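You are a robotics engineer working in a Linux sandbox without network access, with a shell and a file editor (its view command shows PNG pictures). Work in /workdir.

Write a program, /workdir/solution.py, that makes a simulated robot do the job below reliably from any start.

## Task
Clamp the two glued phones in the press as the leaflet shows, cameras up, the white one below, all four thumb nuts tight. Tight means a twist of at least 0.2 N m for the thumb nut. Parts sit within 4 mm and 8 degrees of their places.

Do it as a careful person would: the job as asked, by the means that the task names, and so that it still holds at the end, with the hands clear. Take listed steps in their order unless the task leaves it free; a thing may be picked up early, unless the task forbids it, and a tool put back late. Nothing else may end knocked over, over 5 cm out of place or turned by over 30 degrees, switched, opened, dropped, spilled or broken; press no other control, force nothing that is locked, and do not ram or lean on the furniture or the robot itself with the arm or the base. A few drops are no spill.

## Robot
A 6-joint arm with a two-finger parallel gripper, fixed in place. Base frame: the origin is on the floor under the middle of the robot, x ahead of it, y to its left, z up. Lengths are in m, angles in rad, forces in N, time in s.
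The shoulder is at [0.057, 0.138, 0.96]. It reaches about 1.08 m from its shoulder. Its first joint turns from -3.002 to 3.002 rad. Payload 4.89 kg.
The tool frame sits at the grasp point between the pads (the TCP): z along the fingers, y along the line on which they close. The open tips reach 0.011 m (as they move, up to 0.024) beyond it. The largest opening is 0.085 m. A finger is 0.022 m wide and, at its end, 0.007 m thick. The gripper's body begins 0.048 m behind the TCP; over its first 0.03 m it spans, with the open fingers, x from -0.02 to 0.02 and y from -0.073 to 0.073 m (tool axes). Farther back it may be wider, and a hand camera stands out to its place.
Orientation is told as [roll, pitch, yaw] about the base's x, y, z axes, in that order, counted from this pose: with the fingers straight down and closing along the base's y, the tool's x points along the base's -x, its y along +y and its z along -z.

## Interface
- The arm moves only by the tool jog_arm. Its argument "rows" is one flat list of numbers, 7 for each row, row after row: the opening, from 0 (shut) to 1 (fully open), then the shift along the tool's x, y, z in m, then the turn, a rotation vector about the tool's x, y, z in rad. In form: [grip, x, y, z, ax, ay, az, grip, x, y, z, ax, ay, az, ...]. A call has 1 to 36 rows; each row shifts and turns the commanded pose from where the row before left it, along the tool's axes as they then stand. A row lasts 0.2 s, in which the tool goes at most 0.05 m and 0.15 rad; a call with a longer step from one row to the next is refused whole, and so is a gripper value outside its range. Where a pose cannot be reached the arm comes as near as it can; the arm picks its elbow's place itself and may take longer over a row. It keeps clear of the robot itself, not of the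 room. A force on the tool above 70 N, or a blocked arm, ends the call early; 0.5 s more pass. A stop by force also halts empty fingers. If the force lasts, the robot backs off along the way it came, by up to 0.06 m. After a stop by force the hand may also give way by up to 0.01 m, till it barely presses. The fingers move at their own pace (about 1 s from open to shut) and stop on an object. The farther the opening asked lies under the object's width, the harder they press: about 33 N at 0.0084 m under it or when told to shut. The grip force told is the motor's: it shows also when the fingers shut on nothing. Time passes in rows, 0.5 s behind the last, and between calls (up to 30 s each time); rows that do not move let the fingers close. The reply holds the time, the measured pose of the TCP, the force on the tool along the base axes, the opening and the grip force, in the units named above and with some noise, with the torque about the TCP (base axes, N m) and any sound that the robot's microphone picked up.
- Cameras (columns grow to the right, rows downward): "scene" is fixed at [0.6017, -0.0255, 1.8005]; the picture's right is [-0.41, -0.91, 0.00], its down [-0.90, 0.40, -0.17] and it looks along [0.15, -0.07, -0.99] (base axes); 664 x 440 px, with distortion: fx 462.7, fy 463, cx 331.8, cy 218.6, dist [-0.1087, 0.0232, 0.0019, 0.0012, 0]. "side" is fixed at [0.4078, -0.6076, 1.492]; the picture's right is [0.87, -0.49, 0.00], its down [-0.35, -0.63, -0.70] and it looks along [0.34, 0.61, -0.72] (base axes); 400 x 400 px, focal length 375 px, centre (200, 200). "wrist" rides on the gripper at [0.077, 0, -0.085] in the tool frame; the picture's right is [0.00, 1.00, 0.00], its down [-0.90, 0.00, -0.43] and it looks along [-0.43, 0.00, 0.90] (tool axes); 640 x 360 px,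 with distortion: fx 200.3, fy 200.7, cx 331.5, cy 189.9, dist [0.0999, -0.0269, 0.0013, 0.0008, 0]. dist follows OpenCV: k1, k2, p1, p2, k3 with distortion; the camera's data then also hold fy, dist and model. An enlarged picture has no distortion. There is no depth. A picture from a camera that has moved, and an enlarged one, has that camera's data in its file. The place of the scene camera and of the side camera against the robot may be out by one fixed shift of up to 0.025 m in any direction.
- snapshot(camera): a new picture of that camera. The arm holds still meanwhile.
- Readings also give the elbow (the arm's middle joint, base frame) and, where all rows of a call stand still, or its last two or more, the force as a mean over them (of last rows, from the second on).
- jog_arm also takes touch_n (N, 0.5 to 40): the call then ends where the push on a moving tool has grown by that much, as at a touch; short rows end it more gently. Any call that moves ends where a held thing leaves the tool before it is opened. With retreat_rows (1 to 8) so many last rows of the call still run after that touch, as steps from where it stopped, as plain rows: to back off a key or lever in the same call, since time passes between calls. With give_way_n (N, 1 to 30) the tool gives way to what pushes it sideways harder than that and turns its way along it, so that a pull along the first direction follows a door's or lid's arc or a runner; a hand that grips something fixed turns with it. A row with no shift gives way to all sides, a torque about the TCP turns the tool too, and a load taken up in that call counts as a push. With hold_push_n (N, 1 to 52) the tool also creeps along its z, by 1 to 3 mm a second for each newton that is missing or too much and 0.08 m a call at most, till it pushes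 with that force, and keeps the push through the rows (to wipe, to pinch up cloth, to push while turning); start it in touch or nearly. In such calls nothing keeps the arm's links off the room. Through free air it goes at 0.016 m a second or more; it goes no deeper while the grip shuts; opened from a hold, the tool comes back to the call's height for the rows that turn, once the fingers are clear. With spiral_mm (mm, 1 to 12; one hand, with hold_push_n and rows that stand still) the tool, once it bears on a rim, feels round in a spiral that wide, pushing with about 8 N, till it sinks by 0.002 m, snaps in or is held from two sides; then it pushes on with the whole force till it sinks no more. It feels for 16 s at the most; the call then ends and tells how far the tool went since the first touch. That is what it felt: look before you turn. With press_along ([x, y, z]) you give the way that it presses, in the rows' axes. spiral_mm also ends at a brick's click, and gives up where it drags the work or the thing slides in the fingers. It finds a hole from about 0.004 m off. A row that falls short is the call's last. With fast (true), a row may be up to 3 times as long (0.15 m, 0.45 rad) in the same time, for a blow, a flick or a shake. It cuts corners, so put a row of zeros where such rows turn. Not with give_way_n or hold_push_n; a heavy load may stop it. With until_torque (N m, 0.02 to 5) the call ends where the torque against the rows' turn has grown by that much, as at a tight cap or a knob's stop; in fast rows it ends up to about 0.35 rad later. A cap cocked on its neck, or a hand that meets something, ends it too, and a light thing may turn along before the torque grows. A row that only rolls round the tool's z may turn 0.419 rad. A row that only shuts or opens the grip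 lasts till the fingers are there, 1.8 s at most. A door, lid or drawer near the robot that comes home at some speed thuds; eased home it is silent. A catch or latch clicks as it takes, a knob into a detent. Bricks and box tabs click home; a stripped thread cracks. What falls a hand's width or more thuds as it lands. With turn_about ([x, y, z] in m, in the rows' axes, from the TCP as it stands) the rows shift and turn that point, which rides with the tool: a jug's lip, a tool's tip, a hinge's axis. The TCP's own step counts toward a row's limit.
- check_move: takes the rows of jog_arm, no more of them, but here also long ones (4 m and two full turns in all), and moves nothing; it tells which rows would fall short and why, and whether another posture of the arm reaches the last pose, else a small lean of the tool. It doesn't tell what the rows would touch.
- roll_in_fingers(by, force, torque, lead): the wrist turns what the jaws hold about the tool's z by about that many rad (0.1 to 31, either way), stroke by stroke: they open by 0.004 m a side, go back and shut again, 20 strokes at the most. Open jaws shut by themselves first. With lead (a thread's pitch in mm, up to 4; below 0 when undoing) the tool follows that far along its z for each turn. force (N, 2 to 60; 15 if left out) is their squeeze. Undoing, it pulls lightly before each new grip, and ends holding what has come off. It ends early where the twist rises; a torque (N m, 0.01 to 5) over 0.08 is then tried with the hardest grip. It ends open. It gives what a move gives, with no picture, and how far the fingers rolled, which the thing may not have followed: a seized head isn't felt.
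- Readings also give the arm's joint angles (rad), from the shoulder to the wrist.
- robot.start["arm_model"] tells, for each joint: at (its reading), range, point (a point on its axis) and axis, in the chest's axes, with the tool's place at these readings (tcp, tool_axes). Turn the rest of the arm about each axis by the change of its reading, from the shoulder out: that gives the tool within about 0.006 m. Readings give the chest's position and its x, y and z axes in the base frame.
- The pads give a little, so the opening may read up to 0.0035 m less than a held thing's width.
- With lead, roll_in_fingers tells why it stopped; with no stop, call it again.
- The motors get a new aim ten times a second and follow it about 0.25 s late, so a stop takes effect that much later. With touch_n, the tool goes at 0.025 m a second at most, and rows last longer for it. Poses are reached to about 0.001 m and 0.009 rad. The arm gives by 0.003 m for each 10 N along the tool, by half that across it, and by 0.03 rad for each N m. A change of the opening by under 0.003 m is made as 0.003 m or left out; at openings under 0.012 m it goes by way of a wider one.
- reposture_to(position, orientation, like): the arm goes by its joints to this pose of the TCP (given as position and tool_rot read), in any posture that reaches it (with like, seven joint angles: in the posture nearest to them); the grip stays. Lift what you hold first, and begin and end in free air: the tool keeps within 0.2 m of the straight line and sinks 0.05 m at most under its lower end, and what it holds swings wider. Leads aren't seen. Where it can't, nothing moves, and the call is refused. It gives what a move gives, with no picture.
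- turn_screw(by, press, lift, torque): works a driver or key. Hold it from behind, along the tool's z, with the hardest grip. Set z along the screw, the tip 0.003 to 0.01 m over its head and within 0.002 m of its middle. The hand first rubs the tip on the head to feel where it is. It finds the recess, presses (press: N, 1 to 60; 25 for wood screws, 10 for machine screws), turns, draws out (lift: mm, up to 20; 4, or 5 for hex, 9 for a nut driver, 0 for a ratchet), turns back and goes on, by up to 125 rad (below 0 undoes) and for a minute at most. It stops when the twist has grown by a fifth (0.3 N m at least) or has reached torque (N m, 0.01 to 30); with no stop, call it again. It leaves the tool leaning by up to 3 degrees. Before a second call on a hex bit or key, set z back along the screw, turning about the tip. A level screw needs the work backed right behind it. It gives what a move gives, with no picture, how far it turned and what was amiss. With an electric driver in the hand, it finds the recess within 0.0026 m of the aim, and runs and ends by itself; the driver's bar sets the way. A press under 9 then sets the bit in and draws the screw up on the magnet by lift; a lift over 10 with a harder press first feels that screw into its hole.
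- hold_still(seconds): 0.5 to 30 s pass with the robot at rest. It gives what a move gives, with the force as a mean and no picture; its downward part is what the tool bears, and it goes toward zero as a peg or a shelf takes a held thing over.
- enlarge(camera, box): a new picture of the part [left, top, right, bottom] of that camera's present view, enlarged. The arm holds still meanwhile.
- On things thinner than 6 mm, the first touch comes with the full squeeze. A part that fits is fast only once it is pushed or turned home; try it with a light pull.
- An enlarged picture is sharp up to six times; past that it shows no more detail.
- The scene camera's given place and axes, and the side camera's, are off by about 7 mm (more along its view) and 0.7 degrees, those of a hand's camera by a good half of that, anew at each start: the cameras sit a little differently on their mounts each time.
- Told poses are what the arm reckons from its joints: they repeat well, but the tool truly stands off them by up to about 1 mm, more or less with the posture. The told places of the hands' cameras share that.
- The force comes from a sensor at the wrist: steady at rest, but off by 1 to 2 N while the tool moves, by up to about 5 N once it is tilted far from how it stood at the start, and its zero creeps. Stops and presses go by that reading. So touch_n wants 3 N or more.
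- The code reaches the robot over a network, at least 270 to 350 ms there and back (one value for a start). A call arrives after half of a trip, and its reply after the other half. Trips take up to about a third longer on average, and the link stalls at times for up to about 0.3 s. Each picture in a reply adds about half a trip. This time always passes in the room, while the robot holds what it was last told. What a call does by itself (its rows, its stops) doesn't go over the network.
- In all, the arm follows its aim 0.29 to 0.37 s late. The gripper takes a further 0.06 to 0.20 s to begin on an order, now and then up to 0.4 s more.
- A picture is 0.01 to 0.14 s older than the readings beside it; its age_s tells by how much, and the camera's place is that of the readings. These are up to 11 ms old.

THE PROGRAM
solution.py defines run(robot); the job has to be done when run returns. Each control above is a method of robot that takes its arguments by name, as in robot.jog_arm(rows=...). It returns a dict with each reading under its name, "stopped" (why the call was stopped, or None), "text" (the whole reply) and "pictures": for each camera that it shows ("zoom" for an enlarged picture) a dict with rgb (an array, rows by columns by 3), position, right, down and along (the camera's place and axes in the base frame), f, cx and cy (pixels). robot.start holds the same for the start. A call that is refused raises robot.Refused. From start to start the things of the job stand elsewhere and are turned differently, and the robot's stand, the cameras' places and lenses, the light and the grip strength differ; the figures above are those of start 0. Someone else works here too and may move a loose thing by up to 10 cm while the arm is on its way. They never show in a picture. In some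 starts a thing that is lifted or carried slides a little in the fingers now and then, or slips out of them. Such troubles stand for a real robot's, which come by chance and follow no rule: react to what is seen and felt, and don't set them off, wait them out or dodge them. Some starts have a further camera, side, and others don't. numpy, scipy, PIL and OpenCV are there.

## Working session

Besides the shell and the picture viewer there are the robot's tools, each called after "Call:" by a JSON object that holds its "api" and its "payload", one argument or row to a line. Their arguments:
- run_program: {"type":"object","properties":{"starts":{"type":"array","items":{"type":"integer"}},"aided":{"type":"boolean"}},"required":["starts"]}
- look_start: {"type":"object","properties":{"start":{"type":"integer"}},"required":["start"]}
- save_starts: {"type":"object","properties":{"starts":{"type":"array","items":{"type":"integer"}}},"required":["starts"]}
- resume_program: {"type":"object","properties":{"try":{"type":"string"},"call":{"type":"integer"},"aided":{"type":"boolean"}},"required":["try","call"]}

Start 0 reads:
time_s: 0.0
position: [0.5412, 0.1467, 1.0081]
tool_rot: [0.002, 0.0, 0.002]
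contact_force: [0.0, 0.0, 0.0]
moment: [0.0, 0.0, 0.0]
gripper_width: 0.0853
gripper_force: 0.0
joint angles: [0.024, 0.038, 0.0, 1.883, 1.922, 1.569, 0.024]
elbow: [0.076, 0.007, 1.3849]
chest position: [-0.0, 0.0001, 0.9599]
chest axes: [[1.0, 0.0004, 0.0], [-0.0004, 1.0, 0.0], [0.0, 0.0, 1.0]]
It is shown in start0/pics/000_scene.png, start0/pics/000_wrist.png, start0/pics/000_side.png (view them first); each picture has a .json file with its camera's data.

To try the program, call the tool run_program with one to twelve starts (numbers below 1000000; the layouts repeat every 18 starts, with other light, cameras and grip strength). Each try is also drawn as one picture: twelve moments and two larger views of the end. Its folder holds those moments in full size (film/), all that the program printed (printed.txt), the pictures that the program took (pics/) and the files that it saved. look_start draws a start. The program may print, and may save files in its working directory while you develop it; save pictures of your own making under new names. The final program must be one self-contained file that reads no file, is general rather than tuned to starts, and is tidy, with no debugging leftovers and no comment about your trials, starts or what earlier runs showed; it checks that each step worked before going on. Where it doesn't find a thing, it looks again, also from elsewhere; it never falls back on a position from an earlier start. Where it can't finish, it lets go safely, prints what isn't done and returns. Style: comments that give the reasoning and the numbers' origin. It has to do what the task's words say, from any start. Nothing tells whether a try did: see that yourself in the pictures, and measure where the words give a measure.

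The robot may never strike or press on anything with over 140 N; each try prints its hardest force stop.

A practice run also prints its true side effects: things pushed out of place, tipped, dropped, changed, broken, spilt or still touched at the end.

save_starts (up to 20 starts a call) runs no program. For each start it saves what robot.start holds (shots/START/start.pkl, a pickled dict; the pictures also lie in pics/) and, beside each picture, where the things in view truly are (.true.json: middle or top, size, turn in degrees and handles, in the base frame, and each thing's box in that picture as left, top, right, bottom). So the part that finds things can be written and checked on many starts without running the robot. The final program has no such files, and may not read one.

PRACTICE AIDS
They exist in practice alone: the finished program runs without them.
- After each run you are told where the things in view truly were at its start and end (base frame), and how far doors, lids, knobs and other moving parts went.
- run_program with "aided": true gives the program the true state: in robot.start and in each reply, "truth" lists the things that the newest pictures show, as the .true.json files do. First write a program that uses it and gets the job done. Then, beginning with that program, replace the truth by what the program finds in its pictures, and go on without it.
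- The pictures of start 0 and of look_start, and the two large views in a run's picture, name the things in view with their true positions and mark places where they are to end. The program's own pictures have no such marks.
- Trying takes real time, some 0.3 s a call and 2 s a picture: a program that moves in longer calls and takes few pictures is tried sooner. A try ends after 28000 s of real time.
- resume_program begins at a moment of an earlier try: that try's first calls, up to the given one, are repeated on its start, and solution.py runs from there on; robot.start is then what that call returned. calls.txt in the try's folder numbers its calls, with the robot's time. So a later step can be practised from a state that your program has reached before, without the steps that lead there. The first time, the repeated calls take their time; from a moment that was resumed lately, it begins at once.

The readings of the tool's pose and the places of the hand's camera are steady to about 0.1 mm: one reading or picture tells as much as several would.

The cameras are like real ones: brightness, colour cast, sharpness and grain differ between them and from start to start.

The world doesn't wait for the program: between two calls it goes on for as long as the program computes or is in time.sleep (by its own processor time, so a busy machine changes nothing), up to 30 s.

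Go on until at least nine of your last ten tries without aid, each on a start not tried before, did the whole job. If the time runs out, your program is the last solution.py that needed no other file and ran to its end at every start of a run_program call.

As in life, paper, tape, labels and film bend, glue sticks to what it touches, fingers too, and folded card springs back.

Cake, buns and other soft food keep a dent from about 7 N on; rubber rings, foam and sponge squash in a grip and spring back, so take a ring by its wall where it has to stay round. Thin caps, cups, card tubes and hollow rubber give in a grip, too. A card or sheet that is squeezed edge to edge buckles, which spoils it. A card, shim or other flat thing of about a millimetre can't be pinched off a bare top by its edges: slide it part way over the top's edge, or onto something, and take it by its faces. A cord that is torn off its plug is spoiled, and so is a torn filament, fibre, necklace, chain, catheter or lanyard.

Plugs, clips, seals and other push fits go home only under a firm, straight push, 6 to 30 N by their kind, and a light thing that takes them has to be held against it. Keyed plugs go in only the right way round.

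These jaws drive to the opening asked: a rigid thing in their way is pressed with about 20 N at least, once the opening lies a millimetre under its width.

```bash
cd /workdir; ls -laR . | head -50; cat start0/pics/*.json; nproc; python3 -V
```

```text
.:
total 16
drwxr-xr-x  4 agent agent 4096 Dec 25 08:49 .
drwxr-xr-x 22 root  root  4096 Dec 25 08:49 ..
drwxr-xr-x  2 agent agent 4096 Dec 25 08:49 pics
drwxr-xr-x  3 agent agent 4096 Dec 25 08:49 start0

./pics:
total 8
drwxr-xr-x 2 agent agent 4096 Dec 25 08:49 .
drwxr-xr-x 4 agent agent 4096 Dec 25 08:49 ..

./start0:
total 12
drwxr-xr-x 3 agent agent 4096 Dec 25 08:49 .
drwxr-xr-x 4 agent agent 4096 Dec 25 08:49 ..
drwxr-xr-x 2 agent agent 4096 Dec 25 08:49 pics

./start0/pics:
total 964
drwxr-xr-x 2 agent agent   4096 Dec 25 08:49 .
drwxr-xr-x 3 agent agent   4096 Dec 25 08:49 ..
-rw-r--r-- 1 agent agent    276 Jan  1  1970 000_scene.json
-rw-r--r-- 1 agent agent 417312 Jan  1  1970 000_scene.png
-rw-r--r-- 1 agent agent    198 Jan  1  1970 000_side.json
-rw-r--r-- 1 agent agent 252242 Jan  1  1970 000_side.png
-rw-r--r-- 1 agent agent    269 Jan  1  1970 000_wrist.json
-rw-r--r-- 1 agent agent 291390 Jan  1  1970 000_wrist.png
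{"position": [0.6017, -0.0255, 1.8005], "right": [-0.407, -0.9134, 0.0], "down": [-0.9002, 0.4011, -0.1697], "along": [0.155, -0.0691, -0.9855], "f": 462.7, "cx": 331.8, "cy": 218.6, "fy": 463.0, "dist": [-0.1087, 0.0232, 0.0019, 0.0012, 0], "model": "radial", "age_s": 0.057}{"position": [0.4078, -0.6076, 1.492], "right": [0.8714, -0.4906, 0.0], "down": [-0.3523, -0.6258, -0.6959], "along": [0.3414, 0.6064, -0.7182], "f": 375.1, "cx": 200.0, "cy": 200.0, "age_s": 0.059}{"position": [0.4645, 0.147, 1.0928], "right": [-0.0011, 1.0, 0.0022], "down": [0.9024, 0.0, 0.4309], "along": [0.4309, 0.0024, -0.9024], "f": 200.3, "cx": 331.5, "cy": 189.9, "fy": 200.7, "dist": [0.0999, -0.0269, 0.0013, 0.0008, 0], "model": "radial", "age_s": 0.023}2
Python 3.13.15
```

View /workdir/start0/pics/000_scene.png

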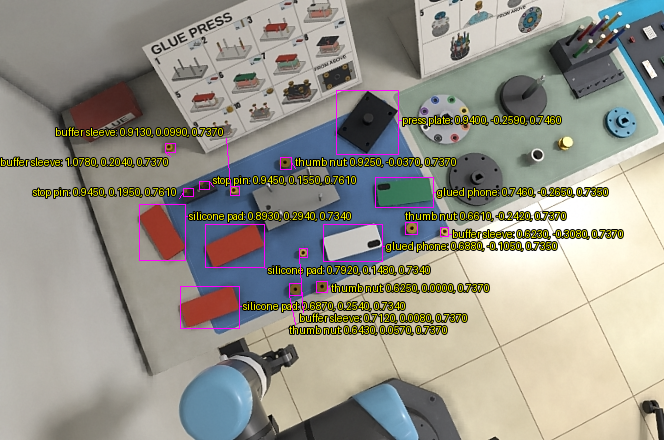

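View /workdir/start0/pics/000_wrist.png

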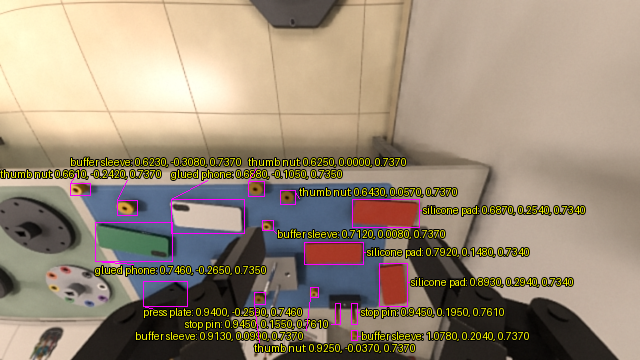

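View /workdir/start0/pics/000_side.png

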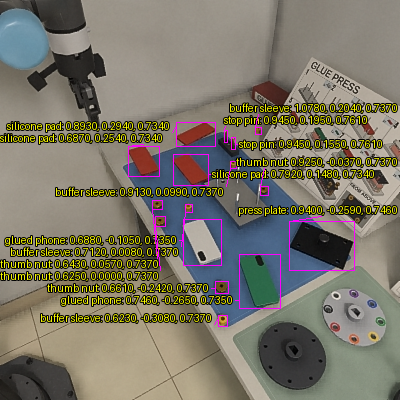

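Call:
{"api": "save_starts", "payload": {
  "starts": [0,1,2,3,4,5,6,7,8,9,10,11,12,13,14,15,16,17]
}}

```text
shots/0: start.pkl, pics/000_scene.true.json, pics/000_wrist.true.json, pics/000_side.true.json
shots/1: start.pkl, pics/000_scene.true.json, pics/000_wrist.true.json, pics/000_side.true.json
shots/2: start.pkl, pics/000_scene.true.json, pics/000_wrist.true.json, pics/000_side.true.json
shots/3: start.pkl, pics/000_scene.true.json, pics/000_wrist.true.json, pics/000_side.true.json
shots/4: start.pkl, pics/000_scene.true.json, pics/000_wrist.true.json, pics/000_side.true.json
shots/5: start.pkl, pics/000_scene.true.json, pics/000_wrist.true.json, pics/000_side.true.json
shots/6: start.pkl, pics/000_scene.true.json, pics/000_wrist.true.json, pics/000_side.true.json
shots/7: start.pkl, pics/000_scene.true.json, pics/000_wrist.true.json, pics/000_side.true.json
shots/8: start.pkl, pics/000_scene.true.json, pics/000_wrist.true.json, pics/000_side.true.json
shots/9: start.pkl, pics/000_scene.true.json, pics/000_wrist.true.json, pics/000_side.true.json
shots/10: start.pkl, pics/000_scene.true.json, pics/000_wrist.true.json, pics/000_side.true.json
shots/11: start.pkl, pics/000_scene.true.json, pics/000_wrist.true.json, pics/000_side.true.json
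shots/12: start.pkl, pics/000_scene.true.json, pics/000_wrist.true.json, pics/000_side.true.json
shots/13: start.pkl, pics/000_scene.true.json, pics/000_wrist.true.json, pics/000_side.true.json
shots/14: start.pkl, pics/000_scene.true.json, pics/000_wrist.true.json, pics/000_side.true.json
shots/15: start.pkl, pics/000_scene.true.json, pics/000_wrist.true.json, pics/000_side.true.json
shots/16: start.pkl, pics/000_scene.true.json, pics/000_wrist.true.json, pics/000_side.true.json
shots/17: start.pkl, pics/000_scene.true.json, pics/000_wrist.true.json, pics/000_side.true.json
```

```bash
cd /workdir; cat > solution.py <<'E'
import pickle
def run(robot):
    s=robot.start
    print({k:v for k,v in s.items() if k!='pictures'})
    for box in ([135,0,375,160],[140,10,260,90],[230,0,350,80],[160,70,280,150],[260,40,380,120],[240,150,360,240],[160,150,270,220],[320,80,420,160],[280,220,400,300]):
        r=robot.enlarge(camera='scene',box=box)
        print(r['text'])
        print({k:(v.shape if k=='rgb' else v) for k,v in r['pictures']['zoom'].items()})
    r=robot.enlarge(camera='side',box=[260,50,400,230])
    r=robot.enlarge(camera='side',box=[200,120,300,230])
E
```

```text
(no output)
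```

Call:
{"api": "run_program", "payload": {
  "starts": [0],
  "aided": true
}}

```text
start 0: the program ran to its end; ended at 6 s after 11 calls; force stops 0; side effects: none; picture: runs/002_start0/film.png
truly, at the start (base frame, m): silicone pad middle [0.687, 0.254, 0.734], turned 86.0 degrees; glued phone middle [0.688, -0.105, 0.735], turned 82.0 degrees; silicone pad middle [0.792, 0.148, 0.734], turned -90.0 degrees; glued phone middle [0.746, -0.265, 0.735], turned -107.0 degrees; silicone pad middle [0.893, 0.294, 0.734], turned 10.0 degrees; press plate middle [0.94, -0.259, 0.746], turned -59.0 degrees; stop pin middle [0.945, 0.195, 0.761], turned -90.0 degrees; stop pin middle [0.945, 0.155, 0.761], turned -90.0 degrees; buffer sleeve middle [1.078, 0.204, 0.737], turned 178.0 degrees; buffer sleeve middle [0.623, -0.308, 0.737], turned -13.0 degrees; buffer sleeve middle [0.913, 0.099, 0.737], turned -9.0 degrees; buffer sleeve middle [0.712, 0.008, 0.737], turned -59.0 degrees; thumb nut middle [0.643, 0.057, 0.737], turned -98.0 degrees; thumb nut middle [0.625, 0.0, 0.737], turned 107.0 degrees; thumb nut middle [0.925, -0.037, 0.737], turned 130.0 degrees; thumb nut middle [0.661, -0.242, 0.737], turned -171.0 degrees
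truly, at the end (base frame, m): silicone pad middle [0.687, 0.254, 0.734], turned 86.0 degrees; glued phone middle [0.688, -0.105, 0.735], turned 82.0 degrees; silicone pad middle [0.792, 0.148, 0.734], turned -90.0 degrees; glued phone middle [0.746, -0.265, 0.735], turned -107.0 degrees; silicone pad middle [0.893, 0.294, 0.734], turned 10.0 degrees; press plate middle [0.94, -0.259, 0.746], turned -59.0 degrees; stop pin middle [0.945, 0.195, 0.761], turned -90.0 degrees; stop pin middle [0.945, 0.155, 0.761], turned -90.0 degrees; buffer sleeve middle [1.078, 0.204, 0.737], turned 178.0 degrees; buffer sleeve middle [0.623, -0.308, 0.737], turned -13.0 degrees; buffer sleeve middle [0.913, 0.099, 0.737], turned -9.0 degrees; buffer sleeve middle [0.712, 0.008, 0.737], turned -59.0 degrees; thumb nut middle [0.643, 0.057, 0.737], turned -98.0 degrees; thumb nut middle [0.625, 0.0, 0.737], turned 107.0 degrees; thumb nut middle [0.925, -0.037, 0.737], turned 130.0 degrees; thumb nut middle [0.661, -0.242, 0.737], turned -171.0 degrees
cy': 591.9, 'age_s': 0.113, 'rgb': (441, 664, 3)}
5.00 times; it has an f, cx and cy of its own
{'position': array([ 0.6017, -0.0255,  1.8005]), 'right': array([-0.407 , -0.9134,  0.    ]), 'down': array([-0.9002,  0.4011, -0.1697]), 'along': array([ 0.155 , -0.0691, -0.9855]), 'f': 2313.5, 'cx': 1015.7, 'cy': 1091.7, 'age_s': 0.081, 'rgb': (441, 664, 3)}
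5.13 times; it has an f, cx and cy of its own
{'position': array([ 0.6017, -0.0255,  1.8005]), 'right': array([-0.407 , -0.9134,  0.    ]), 'down': array([-0.9002,  0.4011, -0.1697]), 'along': array([ 0.155 , -0.0691, -0.9855]), 'f': 2374.8, 'cx': 554.6, 'cy': 1159.6, 'age_s': 0.058, 'rgb': (441, 664, 3)}
5.23 times; it has an f, cx and cy of its own
{'position': array([ 0.6017, -0.0255,  1.8005]), 'right': array([-0.407 , -0.9134,  0.    ]), 'down': array([-0.9002,  0.4011, -0.1697]), 'along': array([ 0.155 , -0.0691, -0.9855]), 'f': 2421.6, 'cx': 931.4, 'cy': 800.9, 'age_s': 0.105, 'rgb': (441, 664, 3)}
5.29 times; it has an f, cx and cy of its own
{'position': array([ 0.6017, -0.0255,  1.8005]), 'right': array([-0.407 , -0.9134,  0.    ]), 'down': array([-0.9002,  0.4011, -0.1697]), 'along': array([ 0.155 , -0.0691, -0.9855]), 'f': 2447.0, 'cx': 396.4, 'cy': 964.6, 'age_s': 0.082, 'rgb': (441, 664, 3)}
4.86 times; it has an f, cx and cy of its own
{'position': array([ 0.6017, -0.0255,  1.8005]), 'right': array([-0.407 , -0.9134,  0.    ]), 'down': array([-0.9002,  0.4011, -0.1697]), 'along': array([ 0.155 , -0.0691, -0.9855]), 'f': 2251.0, 'cx': 488.4, 'cy': 336.3, 'age_s': 0.059, 'rgb': (441, 664, 3)}
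5.87 times; it has an f, cx and cy of its own
{'position': array([ 0.6017, -0.0255,  1.8005]), 'right': array([-0.407 , -0.9134,  0.    ]), 'down': array([-0.9002,  0.4011, -0.1697]), 'along': array([ 0.155 , -0.0691, -0.9855]), 'f': 2714.2, 'cx': 1027.4, 'cy': 421.4, 'age_s': 0.103, 'rgb': (441, 664, 3)}
5.38 times; it has an f, cx and cy of its own
{'position': array([ 0.6017, -0.0255,  1.8005]), 'right': array([-0.407 , -0.9134,  0.    ]), 'down': array([-0.9002,  0.4011, -0.1697]), 'along': array([ 0.155 , -0.0691, -0.9855]), 'f': 2488.8, 'cx': 123.6, 'cy': 756.4, 'age_s': 0.06, 'rgb': (441, 664, 3)}
5.49 times; it has an f, cx and cy of its own
{'position': array([ 0.6017, -0.0255,  1.8005]), 'right': array([-0.407 , -0.9134,  0.    ]), 'down': array([-0.9002,  0.4011, -0.1697]), 'along': array([ 0.155 , -0.0691, -0.9855]), 'f': 2540.3, 'cx': 286.8, 'cy': -7.8, 'age_s': 0.093, 'rgb': (441, 664, 3)}
```

```bash
cd /workdir; ls -R runs/002_start0 | head -60; head -c 7000 runs/002_start0/printed.txt; echo; cat shots/0/pics/000_scene.true.json
```

```text
runs/002_start0:
calls.txt
film
film.png
pics
printed.txt
solution.py

runs/002_start0/film:
00_0s.png
01_0s.png
02_0s.png
03_5s.png
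04_5s.png
05_5s.png
06_5s.png
07_5s.png
08_5s.png
09_6s.png
10_6s.png
11_6s.png

runs/002_start0/pics:
000_scene.json
000_scene.png
000_side.json
000_side.png
000_wrist.json
000_wrist.png
001_zoom.json
001_zoom.png
002_zoom.json
002_zoom.png
003_zoom.json
003_zoom.png
004_zoom.json
004_zoom.png
005_zoom.json
005_zoom.png
006_zoom.json
006_zoom.png
007_zoom.json
007_zoom.png
008_zoom.json
008_zoom.png
009_zoom.json
009_zoom.png
010_zoom.json
010_zoom.png
011_zoom.json
011_zoom.png
{'stopped': None, 'text': 'time_s: 0.0\nposition: [0.5412, 0.1467, 1.0081]\ntool_rot: [0.002, 0.0, 0.002]\ncontact_force: [0.0, 0.0, 0.0]\nmoment: [0.0, 0.0, 0.0]\ngripper_width: 0.0853\ngripper_force: 0.0\njoint angles: [0.024, 0.038, 0.0, 1.883, 1.922, 1.569, 0.024]\nelbow: [0.076, 0.007, 1.3849]\nchest position: [-0.0, 0.0001, 0.9599]\nchest axes: [[1.0, 0.0004, 0.0], [-0.0004, 1.0, 0.0], [0.0, 0.0, 1.0]]', 'time_s': 0.0, 'position': [0.5412, 0.1467, 1.0081], 'tool_rot': [0.002, 0.0, 0.002], 'contact_force': [0.0, 0.0, 0.0], 'moment': [0.0, 0.0, 0.0], 'gripper_width': 0.0853, 'gripper_force': 0.0, 'joint angles': [0.024, 0.038, 0.0, 1.883, 1.922, 1.569, 0.024], 'elbow': [0.076, 0.007, 1.3849], 'chest position': [-0.0, 0.0001, 0.9599], 'chest axes': [[1.0, 0.0004, 0.0], [-0.0004, 1.0, 0.0], [0.0, 0.0, 1.0]], 'truth': [{'name': 'silicone pad', 'centre': [0.687, 0.254, 0.734], 'size': [0.128, 0.057, 0.008], 'yaw': 86.0, 'tilt': 0, 'foot_top_z': [0.73, 0.738]}, {'name': 'glued phone', 'centre': [0.688, -0.105, 0.735], 'size': [0.128, 0.057, 0.01], 'yaw': 82.0, 'tilt': 0, 'foot_top_z': [0.73, 0.74]}, {'name': 'silicone pad', 'centre': [0.792, 0.148, 0.734], 'size': [0.128, 0.057, 0.008], 'yaw': -90.0, 'tilt': 0, 'foot_top_z': [0.73, 0.738]}, {'name': 'glued phone', 'centre': [0.746, -0.265, 0.735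], 'size': [0.128, 0.057, 0.01], 'yaw': -107.0, 'tilt': 0, 'foot_top_z': [0.73, 0.74]}, {'name': 'silicone pad', 'centre': [0.893, 0.294, 0.734], 'size': [0.128, 0.057, 0.008], 'yaw': 10.0, 'tilt': 0, 'foot_top_z': [0.73, 0.738]}, {'name': 'press plate', 'centre': [0.94, -0.259, 0.746], 'size': [0.132, 0.09, 0.032], 'yaw': -59.0, 'tilt': 0, 'foot_top_z': [0.73, 0.762]}, {'name': 'stop pin', 'centre': [0.945, 0.195, 0.761], 'size': [0.01, 0.01, 0.054], 'yaw': -90.0, 'tilt': 0, 'foot_top_z': [0.734, 0.788]}, {'name': 'stop pin', 'centre': [0.945, 0.155, 0.761], 'size': [0.01, 0.01, 0.054], 'yaw': -90.0, 'tilt': 0, 'foot_top_z': [0.734, 0.788]}, {'name': 'buffer sleeve', 'centre': [1.078, 0.204, 0.737], 'size': [0.018, 0.018, 0.014], 'yaw': 178.0, 'tilt': 0, 'foot_top_z': [0.73, 0.744]}, {'name': 'buffer sleeve', 'centre': [0.623, -0.308, 0.737], 'size': [0.018, 0.018, 0.014], 'yaw': -13.0, 'tilt': 0, 'foot_top_z': [0.73, 0.744]}, {'name': 'buffer sleeve', 'centre': [0.913, 0.099, 0.737], 'size': [0.018, 0.018, 0.014], 'yaw': -9.0, 'tilt': 0, 'foot_top_z': [0.73, 0.744]}, {'name': 'buffer sleeve', 'centre': [0.712, 0.008, 0.737], 'size': [0.018, 0.018, 0.014], 'yaw': -59.0, 'tilt': 0, 'foot_top_z': [0.73, 0.744]}, {'name': 'thumb nut', 'centre': [0.643, 0.057, 0.737], 'size': [0.027, 0.027, 0.015], 'yaw': -98.0, 'tilt': 0, 'foot_top_z': [0.73, 0.745]}, {'name': 'thumb nut', 'centre': [0.625, 0.0, 0.737], 'size': [0.027, 0.027, 0.015], 'yaw': 107.0, 'tilt': 0, 'foot_top_z': [0.73, 0.745]}, {'name': 'thumb nut', 'centre': [0.925, -0.037, 0.737], 'size': [0.027, 0.027, 0.015], 'yaw': 130.0, 'tilt': 0, 'foot_top_z': [0.73, 0.745]}, {'name': 'thumb nut', 'centre': [0.661, -0.242, 0.737], 'size': [0.027, 0.027, 0.015], 'yaw': -171.0, 'tilt': 0, 'foot_top_z': [0.73, 0.745]}], 'arm_model':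 {'at': [0.02478, 0.03875, 0.0, 1.88234, 1.92108, 1.56835, 0.02391], 'range': [[-2.96706, 2.96706], [-1.65806, 1.95477], [0.0, 0.0], [0.03491, 2.86234], [-1.15192, 4.76475], [-2.96706, 2.96706], [-3.05433, 3.05433]], 'point': [[0.06, 0.0, 0.0], [0.0566, 0.138, 0.0], [0.0566, 0.138, 0.0], [0.0763, 0.0074, 0.4247], [0.4444, 0.0165, 0.2901], [0.4412, 0.1435, 0.2901], [0.5412, 0.1462, 0.1901]], 'axis': [[0.0, 0.0, 1.0], [-0.0247, 0.9997, 0.0], [0.0, 0.0, 0.0], [-0.0247, 0.9997, 0.0], [0.0247, -0.9997, 0.0], [-0.9997, -0.0247, 0.0001], [-0.0002, 0.0025, -1.0]], 'slides': [False, False, False, False, False, False, False], 'tcp': [0.5411, 0.1465, 0.0481], 'tool_axes': [[-1.0, -0.0009, 0.0002], [-0.0009, 1.0, 0.0025], [-0.0002, 0.0025, -1.0]]}}
2.58 times; it has an f, cx and cy of its own
{'position': array([ 0.6017, -0.0255,  1.8005]), 'right': array([-0.407 , -0.9134,  0.    ]), 'down': array([-0.9002,  0.4011, -0.1697]), 'along': array([ 0.155 , -0.0691, -0.9855]), 'f': 1193.4, 'cx': 541.5, 'cy': 591.9, 'age_s': 0.113, 'rgb': (441, 664, 3)}
5.00 times; it has an f, cx and cy of its own
{'position': array([ 0.6017, -0.0255,  1.8005]), 'right': array([-0.407 , -0.9134,  0.    ]), 'down': array([-0.9002,  0.4011, -0.1697]), 'along': array([ 0.155 , -0.0691, -0.9855]), 'f': 2313.5, 'cx': 1015.7, 'cy': 1091.7, 'age_s': 0.081, 'rgb': (441, 664, 3)}
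5.13 times; it has an f, cx and cy of its own
{'position': array([ 0.6017, -0.0255,  1.8005]), 'right': array([-0.407 , -0.9134,  0.    ]), 'down': array([-0.9002,  0.4011, -0.1697]), 'along': array([ 0.155 , -0.0691, -0.9855]), 'f': 2374.8, 'cx': 554.6, 'cy': 1159.6, 'age_s': 0.058, 'rgb': (441, 664, 3)}
5.23 times; it has an f, cx and cy of its own
{'position': array([ 0.6017, -0.0255,  1.8005]), 'right': array([-0.407 , -0.9134,  0.    ]), 'down': array([-0.9002,  0.4011, -0.1697]), 'along': array([ 0.155 , -0.0691, -0.9855]), 'f': 2421.6, 'cx': 931.4, 'cy': 800.9, 'age_s': 0.105, 'rgb': (441, 664, 3)}
5.29 times; it has an f, cx and cy of its own
{'position': array([ 0.6017, -0.0255,  1.8005]), 'right': array([-0.407 , -0.9134,  0.    ]), 'down': array([-0.9002,  0.4011, -0.1697]), 'along': array([ 0.155 , -0.0691, -0.9855]), 'f': 2447.0, 'cx': 396.4, 'cy': 964.6, 'age_s': 0.082, 'rgb': (441, 664, 3)}
4.86 times; it has an f, cx and cy of its own
{'position': array([ 0.6017, -0.0255,  1.8005]), 'right': array([-0.407 , -0.9134,  0.    ]), 'down': array([-0.9002,  0.4011, -0.1697]), 'along': array([ 0.155 , -0.0691, -0.9855]), 'f': 2251.0, 'cx': 488.4, 'cy': 336.3, 'age_s': 0.059, 'rgb': (441, 664, 3)}
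5.87 times; it has an f, cx and cy of its own
{'position': array([ 0.6017, -0.0255,  1.8005]), 'right': array([-0.407 , -0.9134,  0.    ]), 'down': array([-0.9002,  0.4011, -0.1697]), 'along': array([ 0.155 , -0.0691, -0.9855]), 'f': 2714.2, 'cx': 1027.4, 'cy': 421.4, 'age_s': 0.103, 'rgb': (441, 664, 3)}
5.38 times; it has an f, cx and cy of its own
{'position': array([ 0.6017, -0.0255,  1.8005]), 'right': array([-0.407 , -0.9134,  0.    ]), 'down': array([-0.9002,  0.4011, -0.1697]), 'along': array([ 0.155 , -0.0691, -0.9855]), 'f': 2488.8, 'cx': 123.6, 'cy': 756.4, 'age_s': 0.06, 'rgb': (441, 664, 3)}
5.49 times; it has an f, cx and cy of its own
{'position': array([ 0.6017, -0.0255,  1.8005]), 'right': array([-0.407 , -0.9134,  0.    ]), 'down': array([-0.9002,  0.4011, -0.1697]), 'along': array([ 0.155 , -0.0691, -0.9855]), 'f': 2540.3, 'cx': 286.8, 'cy': -7.8, 'age_s': 0.093, 'rgb': (441, 664, 3)}

{"time_s": 0.0, "things": [{"name": "silicone pad", "centre": [0.687, 0.254, 0.734], "size": [0.128, 0.057, 0.008], "yaw": 86.0, "tilt": 0, "foot_top_z": [0.73, 0.738], "box": [180, 286, 239, 328]}, {"name": "glued phone", "centre": [0.688, -0.105, 0.735], "size": [0.128, 0.057, 0.01], "yaw": 82.0, "tilt": 0, "foot_top_z": [0.73, 0.74], "box": [323, 224, 382, 261]}, {"name": "silicone pad", "centre": [0.792, 0.148, 0.734], "size": [0.128, 0.057, 0.008], "yaw": -90.0, "tilt": 0, "foot_top_z": [0.73, 0.738], "box": [205, 224, 264, 267]}, {"name": "glued phone", "centre": [0.746, -0.265, 0.735], "size": [0.128, 0.057, 0.01], "yaw": -107.0, "tilt": 0, "foot_top_z": [0.73, 0.74], "box": [375, 177, 433, 207]}, {"name": "silicone pad", "centre": [0.893, 0.294, 0.734], "size": [0.128, 0.057, 0.008], "yaw": 10.0, "tilt": 0, "foot_top_z": [0.73, 0.738], "box": [139, 204, 185, 260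]}, {"name": "press plate", "centre": [0.94, -0.259, 0.746], "size": [0.132, 0.09, 0.032], "yaw": -59.0, "tilt": 0, "foot_top_z": [0.73, 0.762], "box": [336, 90, 398, 154]}, {"name": "stop pin", "centre": [0.945, 0.195, 0.761], "size": [0.01, 0.01, 0.054], "yaw": -90.0, "tilt": 0, "foot_top_z": [0.734, 0.788], "box": [183, 188, 193, 196]}, {"name": "stop pin", "centre": [0.945, 0.155, 0.761], "size": [0.01, 0.01, 0.054], "yaw": -90.0, "tilt": 0, "foot_top_z": [0.734, 0.788], "box": [199, 181, 209, 189]}, {"name": "buffer sleeve", "centre": [1.078, 0.204, 0.737], "size": [0.018, 0.018, 0.014], "yaw": 178.0, "tilt": 0, "foot_top_z": [0.73, 0.744], "box": [165, 143, 175, 152]}, {"name": "buffer sleeve", "centre": [0.623, -0.308, 0.737], "size": [0.018, 0.018, 0.014], "yaw": -13.0, "tilt": 0, "foot_top_z": [0.73, 0.744], "box": [440, 227, 448, 236]}, {"name": "buffer sleeve", "centre": [0.913, 0.099, 0.737], "size": [0.018, 0.018, 0.014], "yaw": -9.0, "tilt": 0, "foot_top_z": [0.73, 0.744], "box": [230, 186, 239, 195]}, {"name": "buffer sleeve", "centre": [0.712, 0.008, 0.737], "size": [0.018, 0.018, 0.014], "yaw": -59.0, "tilt": 0, "foot_top_z": [0.73, 0.744], "box": [299, 248, 307, 257]}, {"name": "thumb nut", "centre": [0.643, 0.057, 0.737], "size": [0.027, 0.027, 0.015], "yaw": -98.0, "tilt": 0, "foot_top_z": [0.73, 0.745], "box": [289, 283, 301, 295]}, {"name": "thumb nut", "centre": [0.625, 0.0, 0.737], "size": [0.027, 0.027, 0.015], "yaw": 107.0, "tilt": 0, "foot_top_z": [0.73, 0.745], "box": [316, 281, 327, 292]}, {"name": "thumb nut", "centre": [0.925, -0.037, 0.737], "size": [0.027, 0.027, 0.015], "yaw": 130.0, "tilt": 0, "foot_top_z": [0.73, 0.745], "box": [280, 157, 291, 169]}, {"name": "thumb nut", "centre": [0.661, -0.242, 0.737], "size": [0.027, 0.027, 0.015],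 "yaw": -171.0, "tilt": 0, "foot_top_z": [0.73, 0.745], "box": [405, 222, 417, 234]}]}
```

View /workdir/runs/002_start0/pics/001_zoom.png

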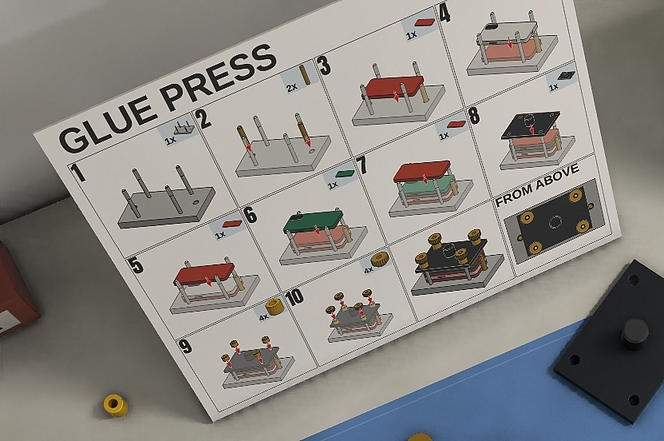

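```bash
cd /workdir; mkdir -p v; cat > mont.py <<'E'
import sys,cv2,numpy as np
# mont.py out cols scale files...
out=sys.argv[1];cols=int(sys.argv[2]);sc=float(sys.argv[3])
ims=[cv2.imread(f) for f in sys.argv[4:]]
ims=[cv2.resize(i,None,fx=sc,fy=sc,interpolation=cv2.INTER_CUBIC if sc>1 else cv2.INTER_AREA) for i in ims]
h=max(i.shape[0] for i in ims);w=max(i.shape[1] for i in ims)
rows=(len(ims)+cols-1)//cols
M=np.zeros((rows*h,cols*w,3),np.uint8)
for k,i in enumerate(ims):
    y,x=k//cols*h,k%cols*w
    M[y:y+i.shape[0],x:x+i.shape[1]]=i
    cv2.putText(M,'/'.join(sys.argv[4+k].split('/')[-3::2]) ,(x+3,y+12),0,0.4,(0,255,255),1)
cv2.imwrite(out,M)
E
P=runs/002_start0/pics; python3 mont.py v/a.png 2 1.4 $P/00[2-5]_zoom.png; python3 mont.py v/b.png 2 1.2 $P/00[6-9]_zoom.png $P/01[01]_zoom.png
```

```text
(no output)
```

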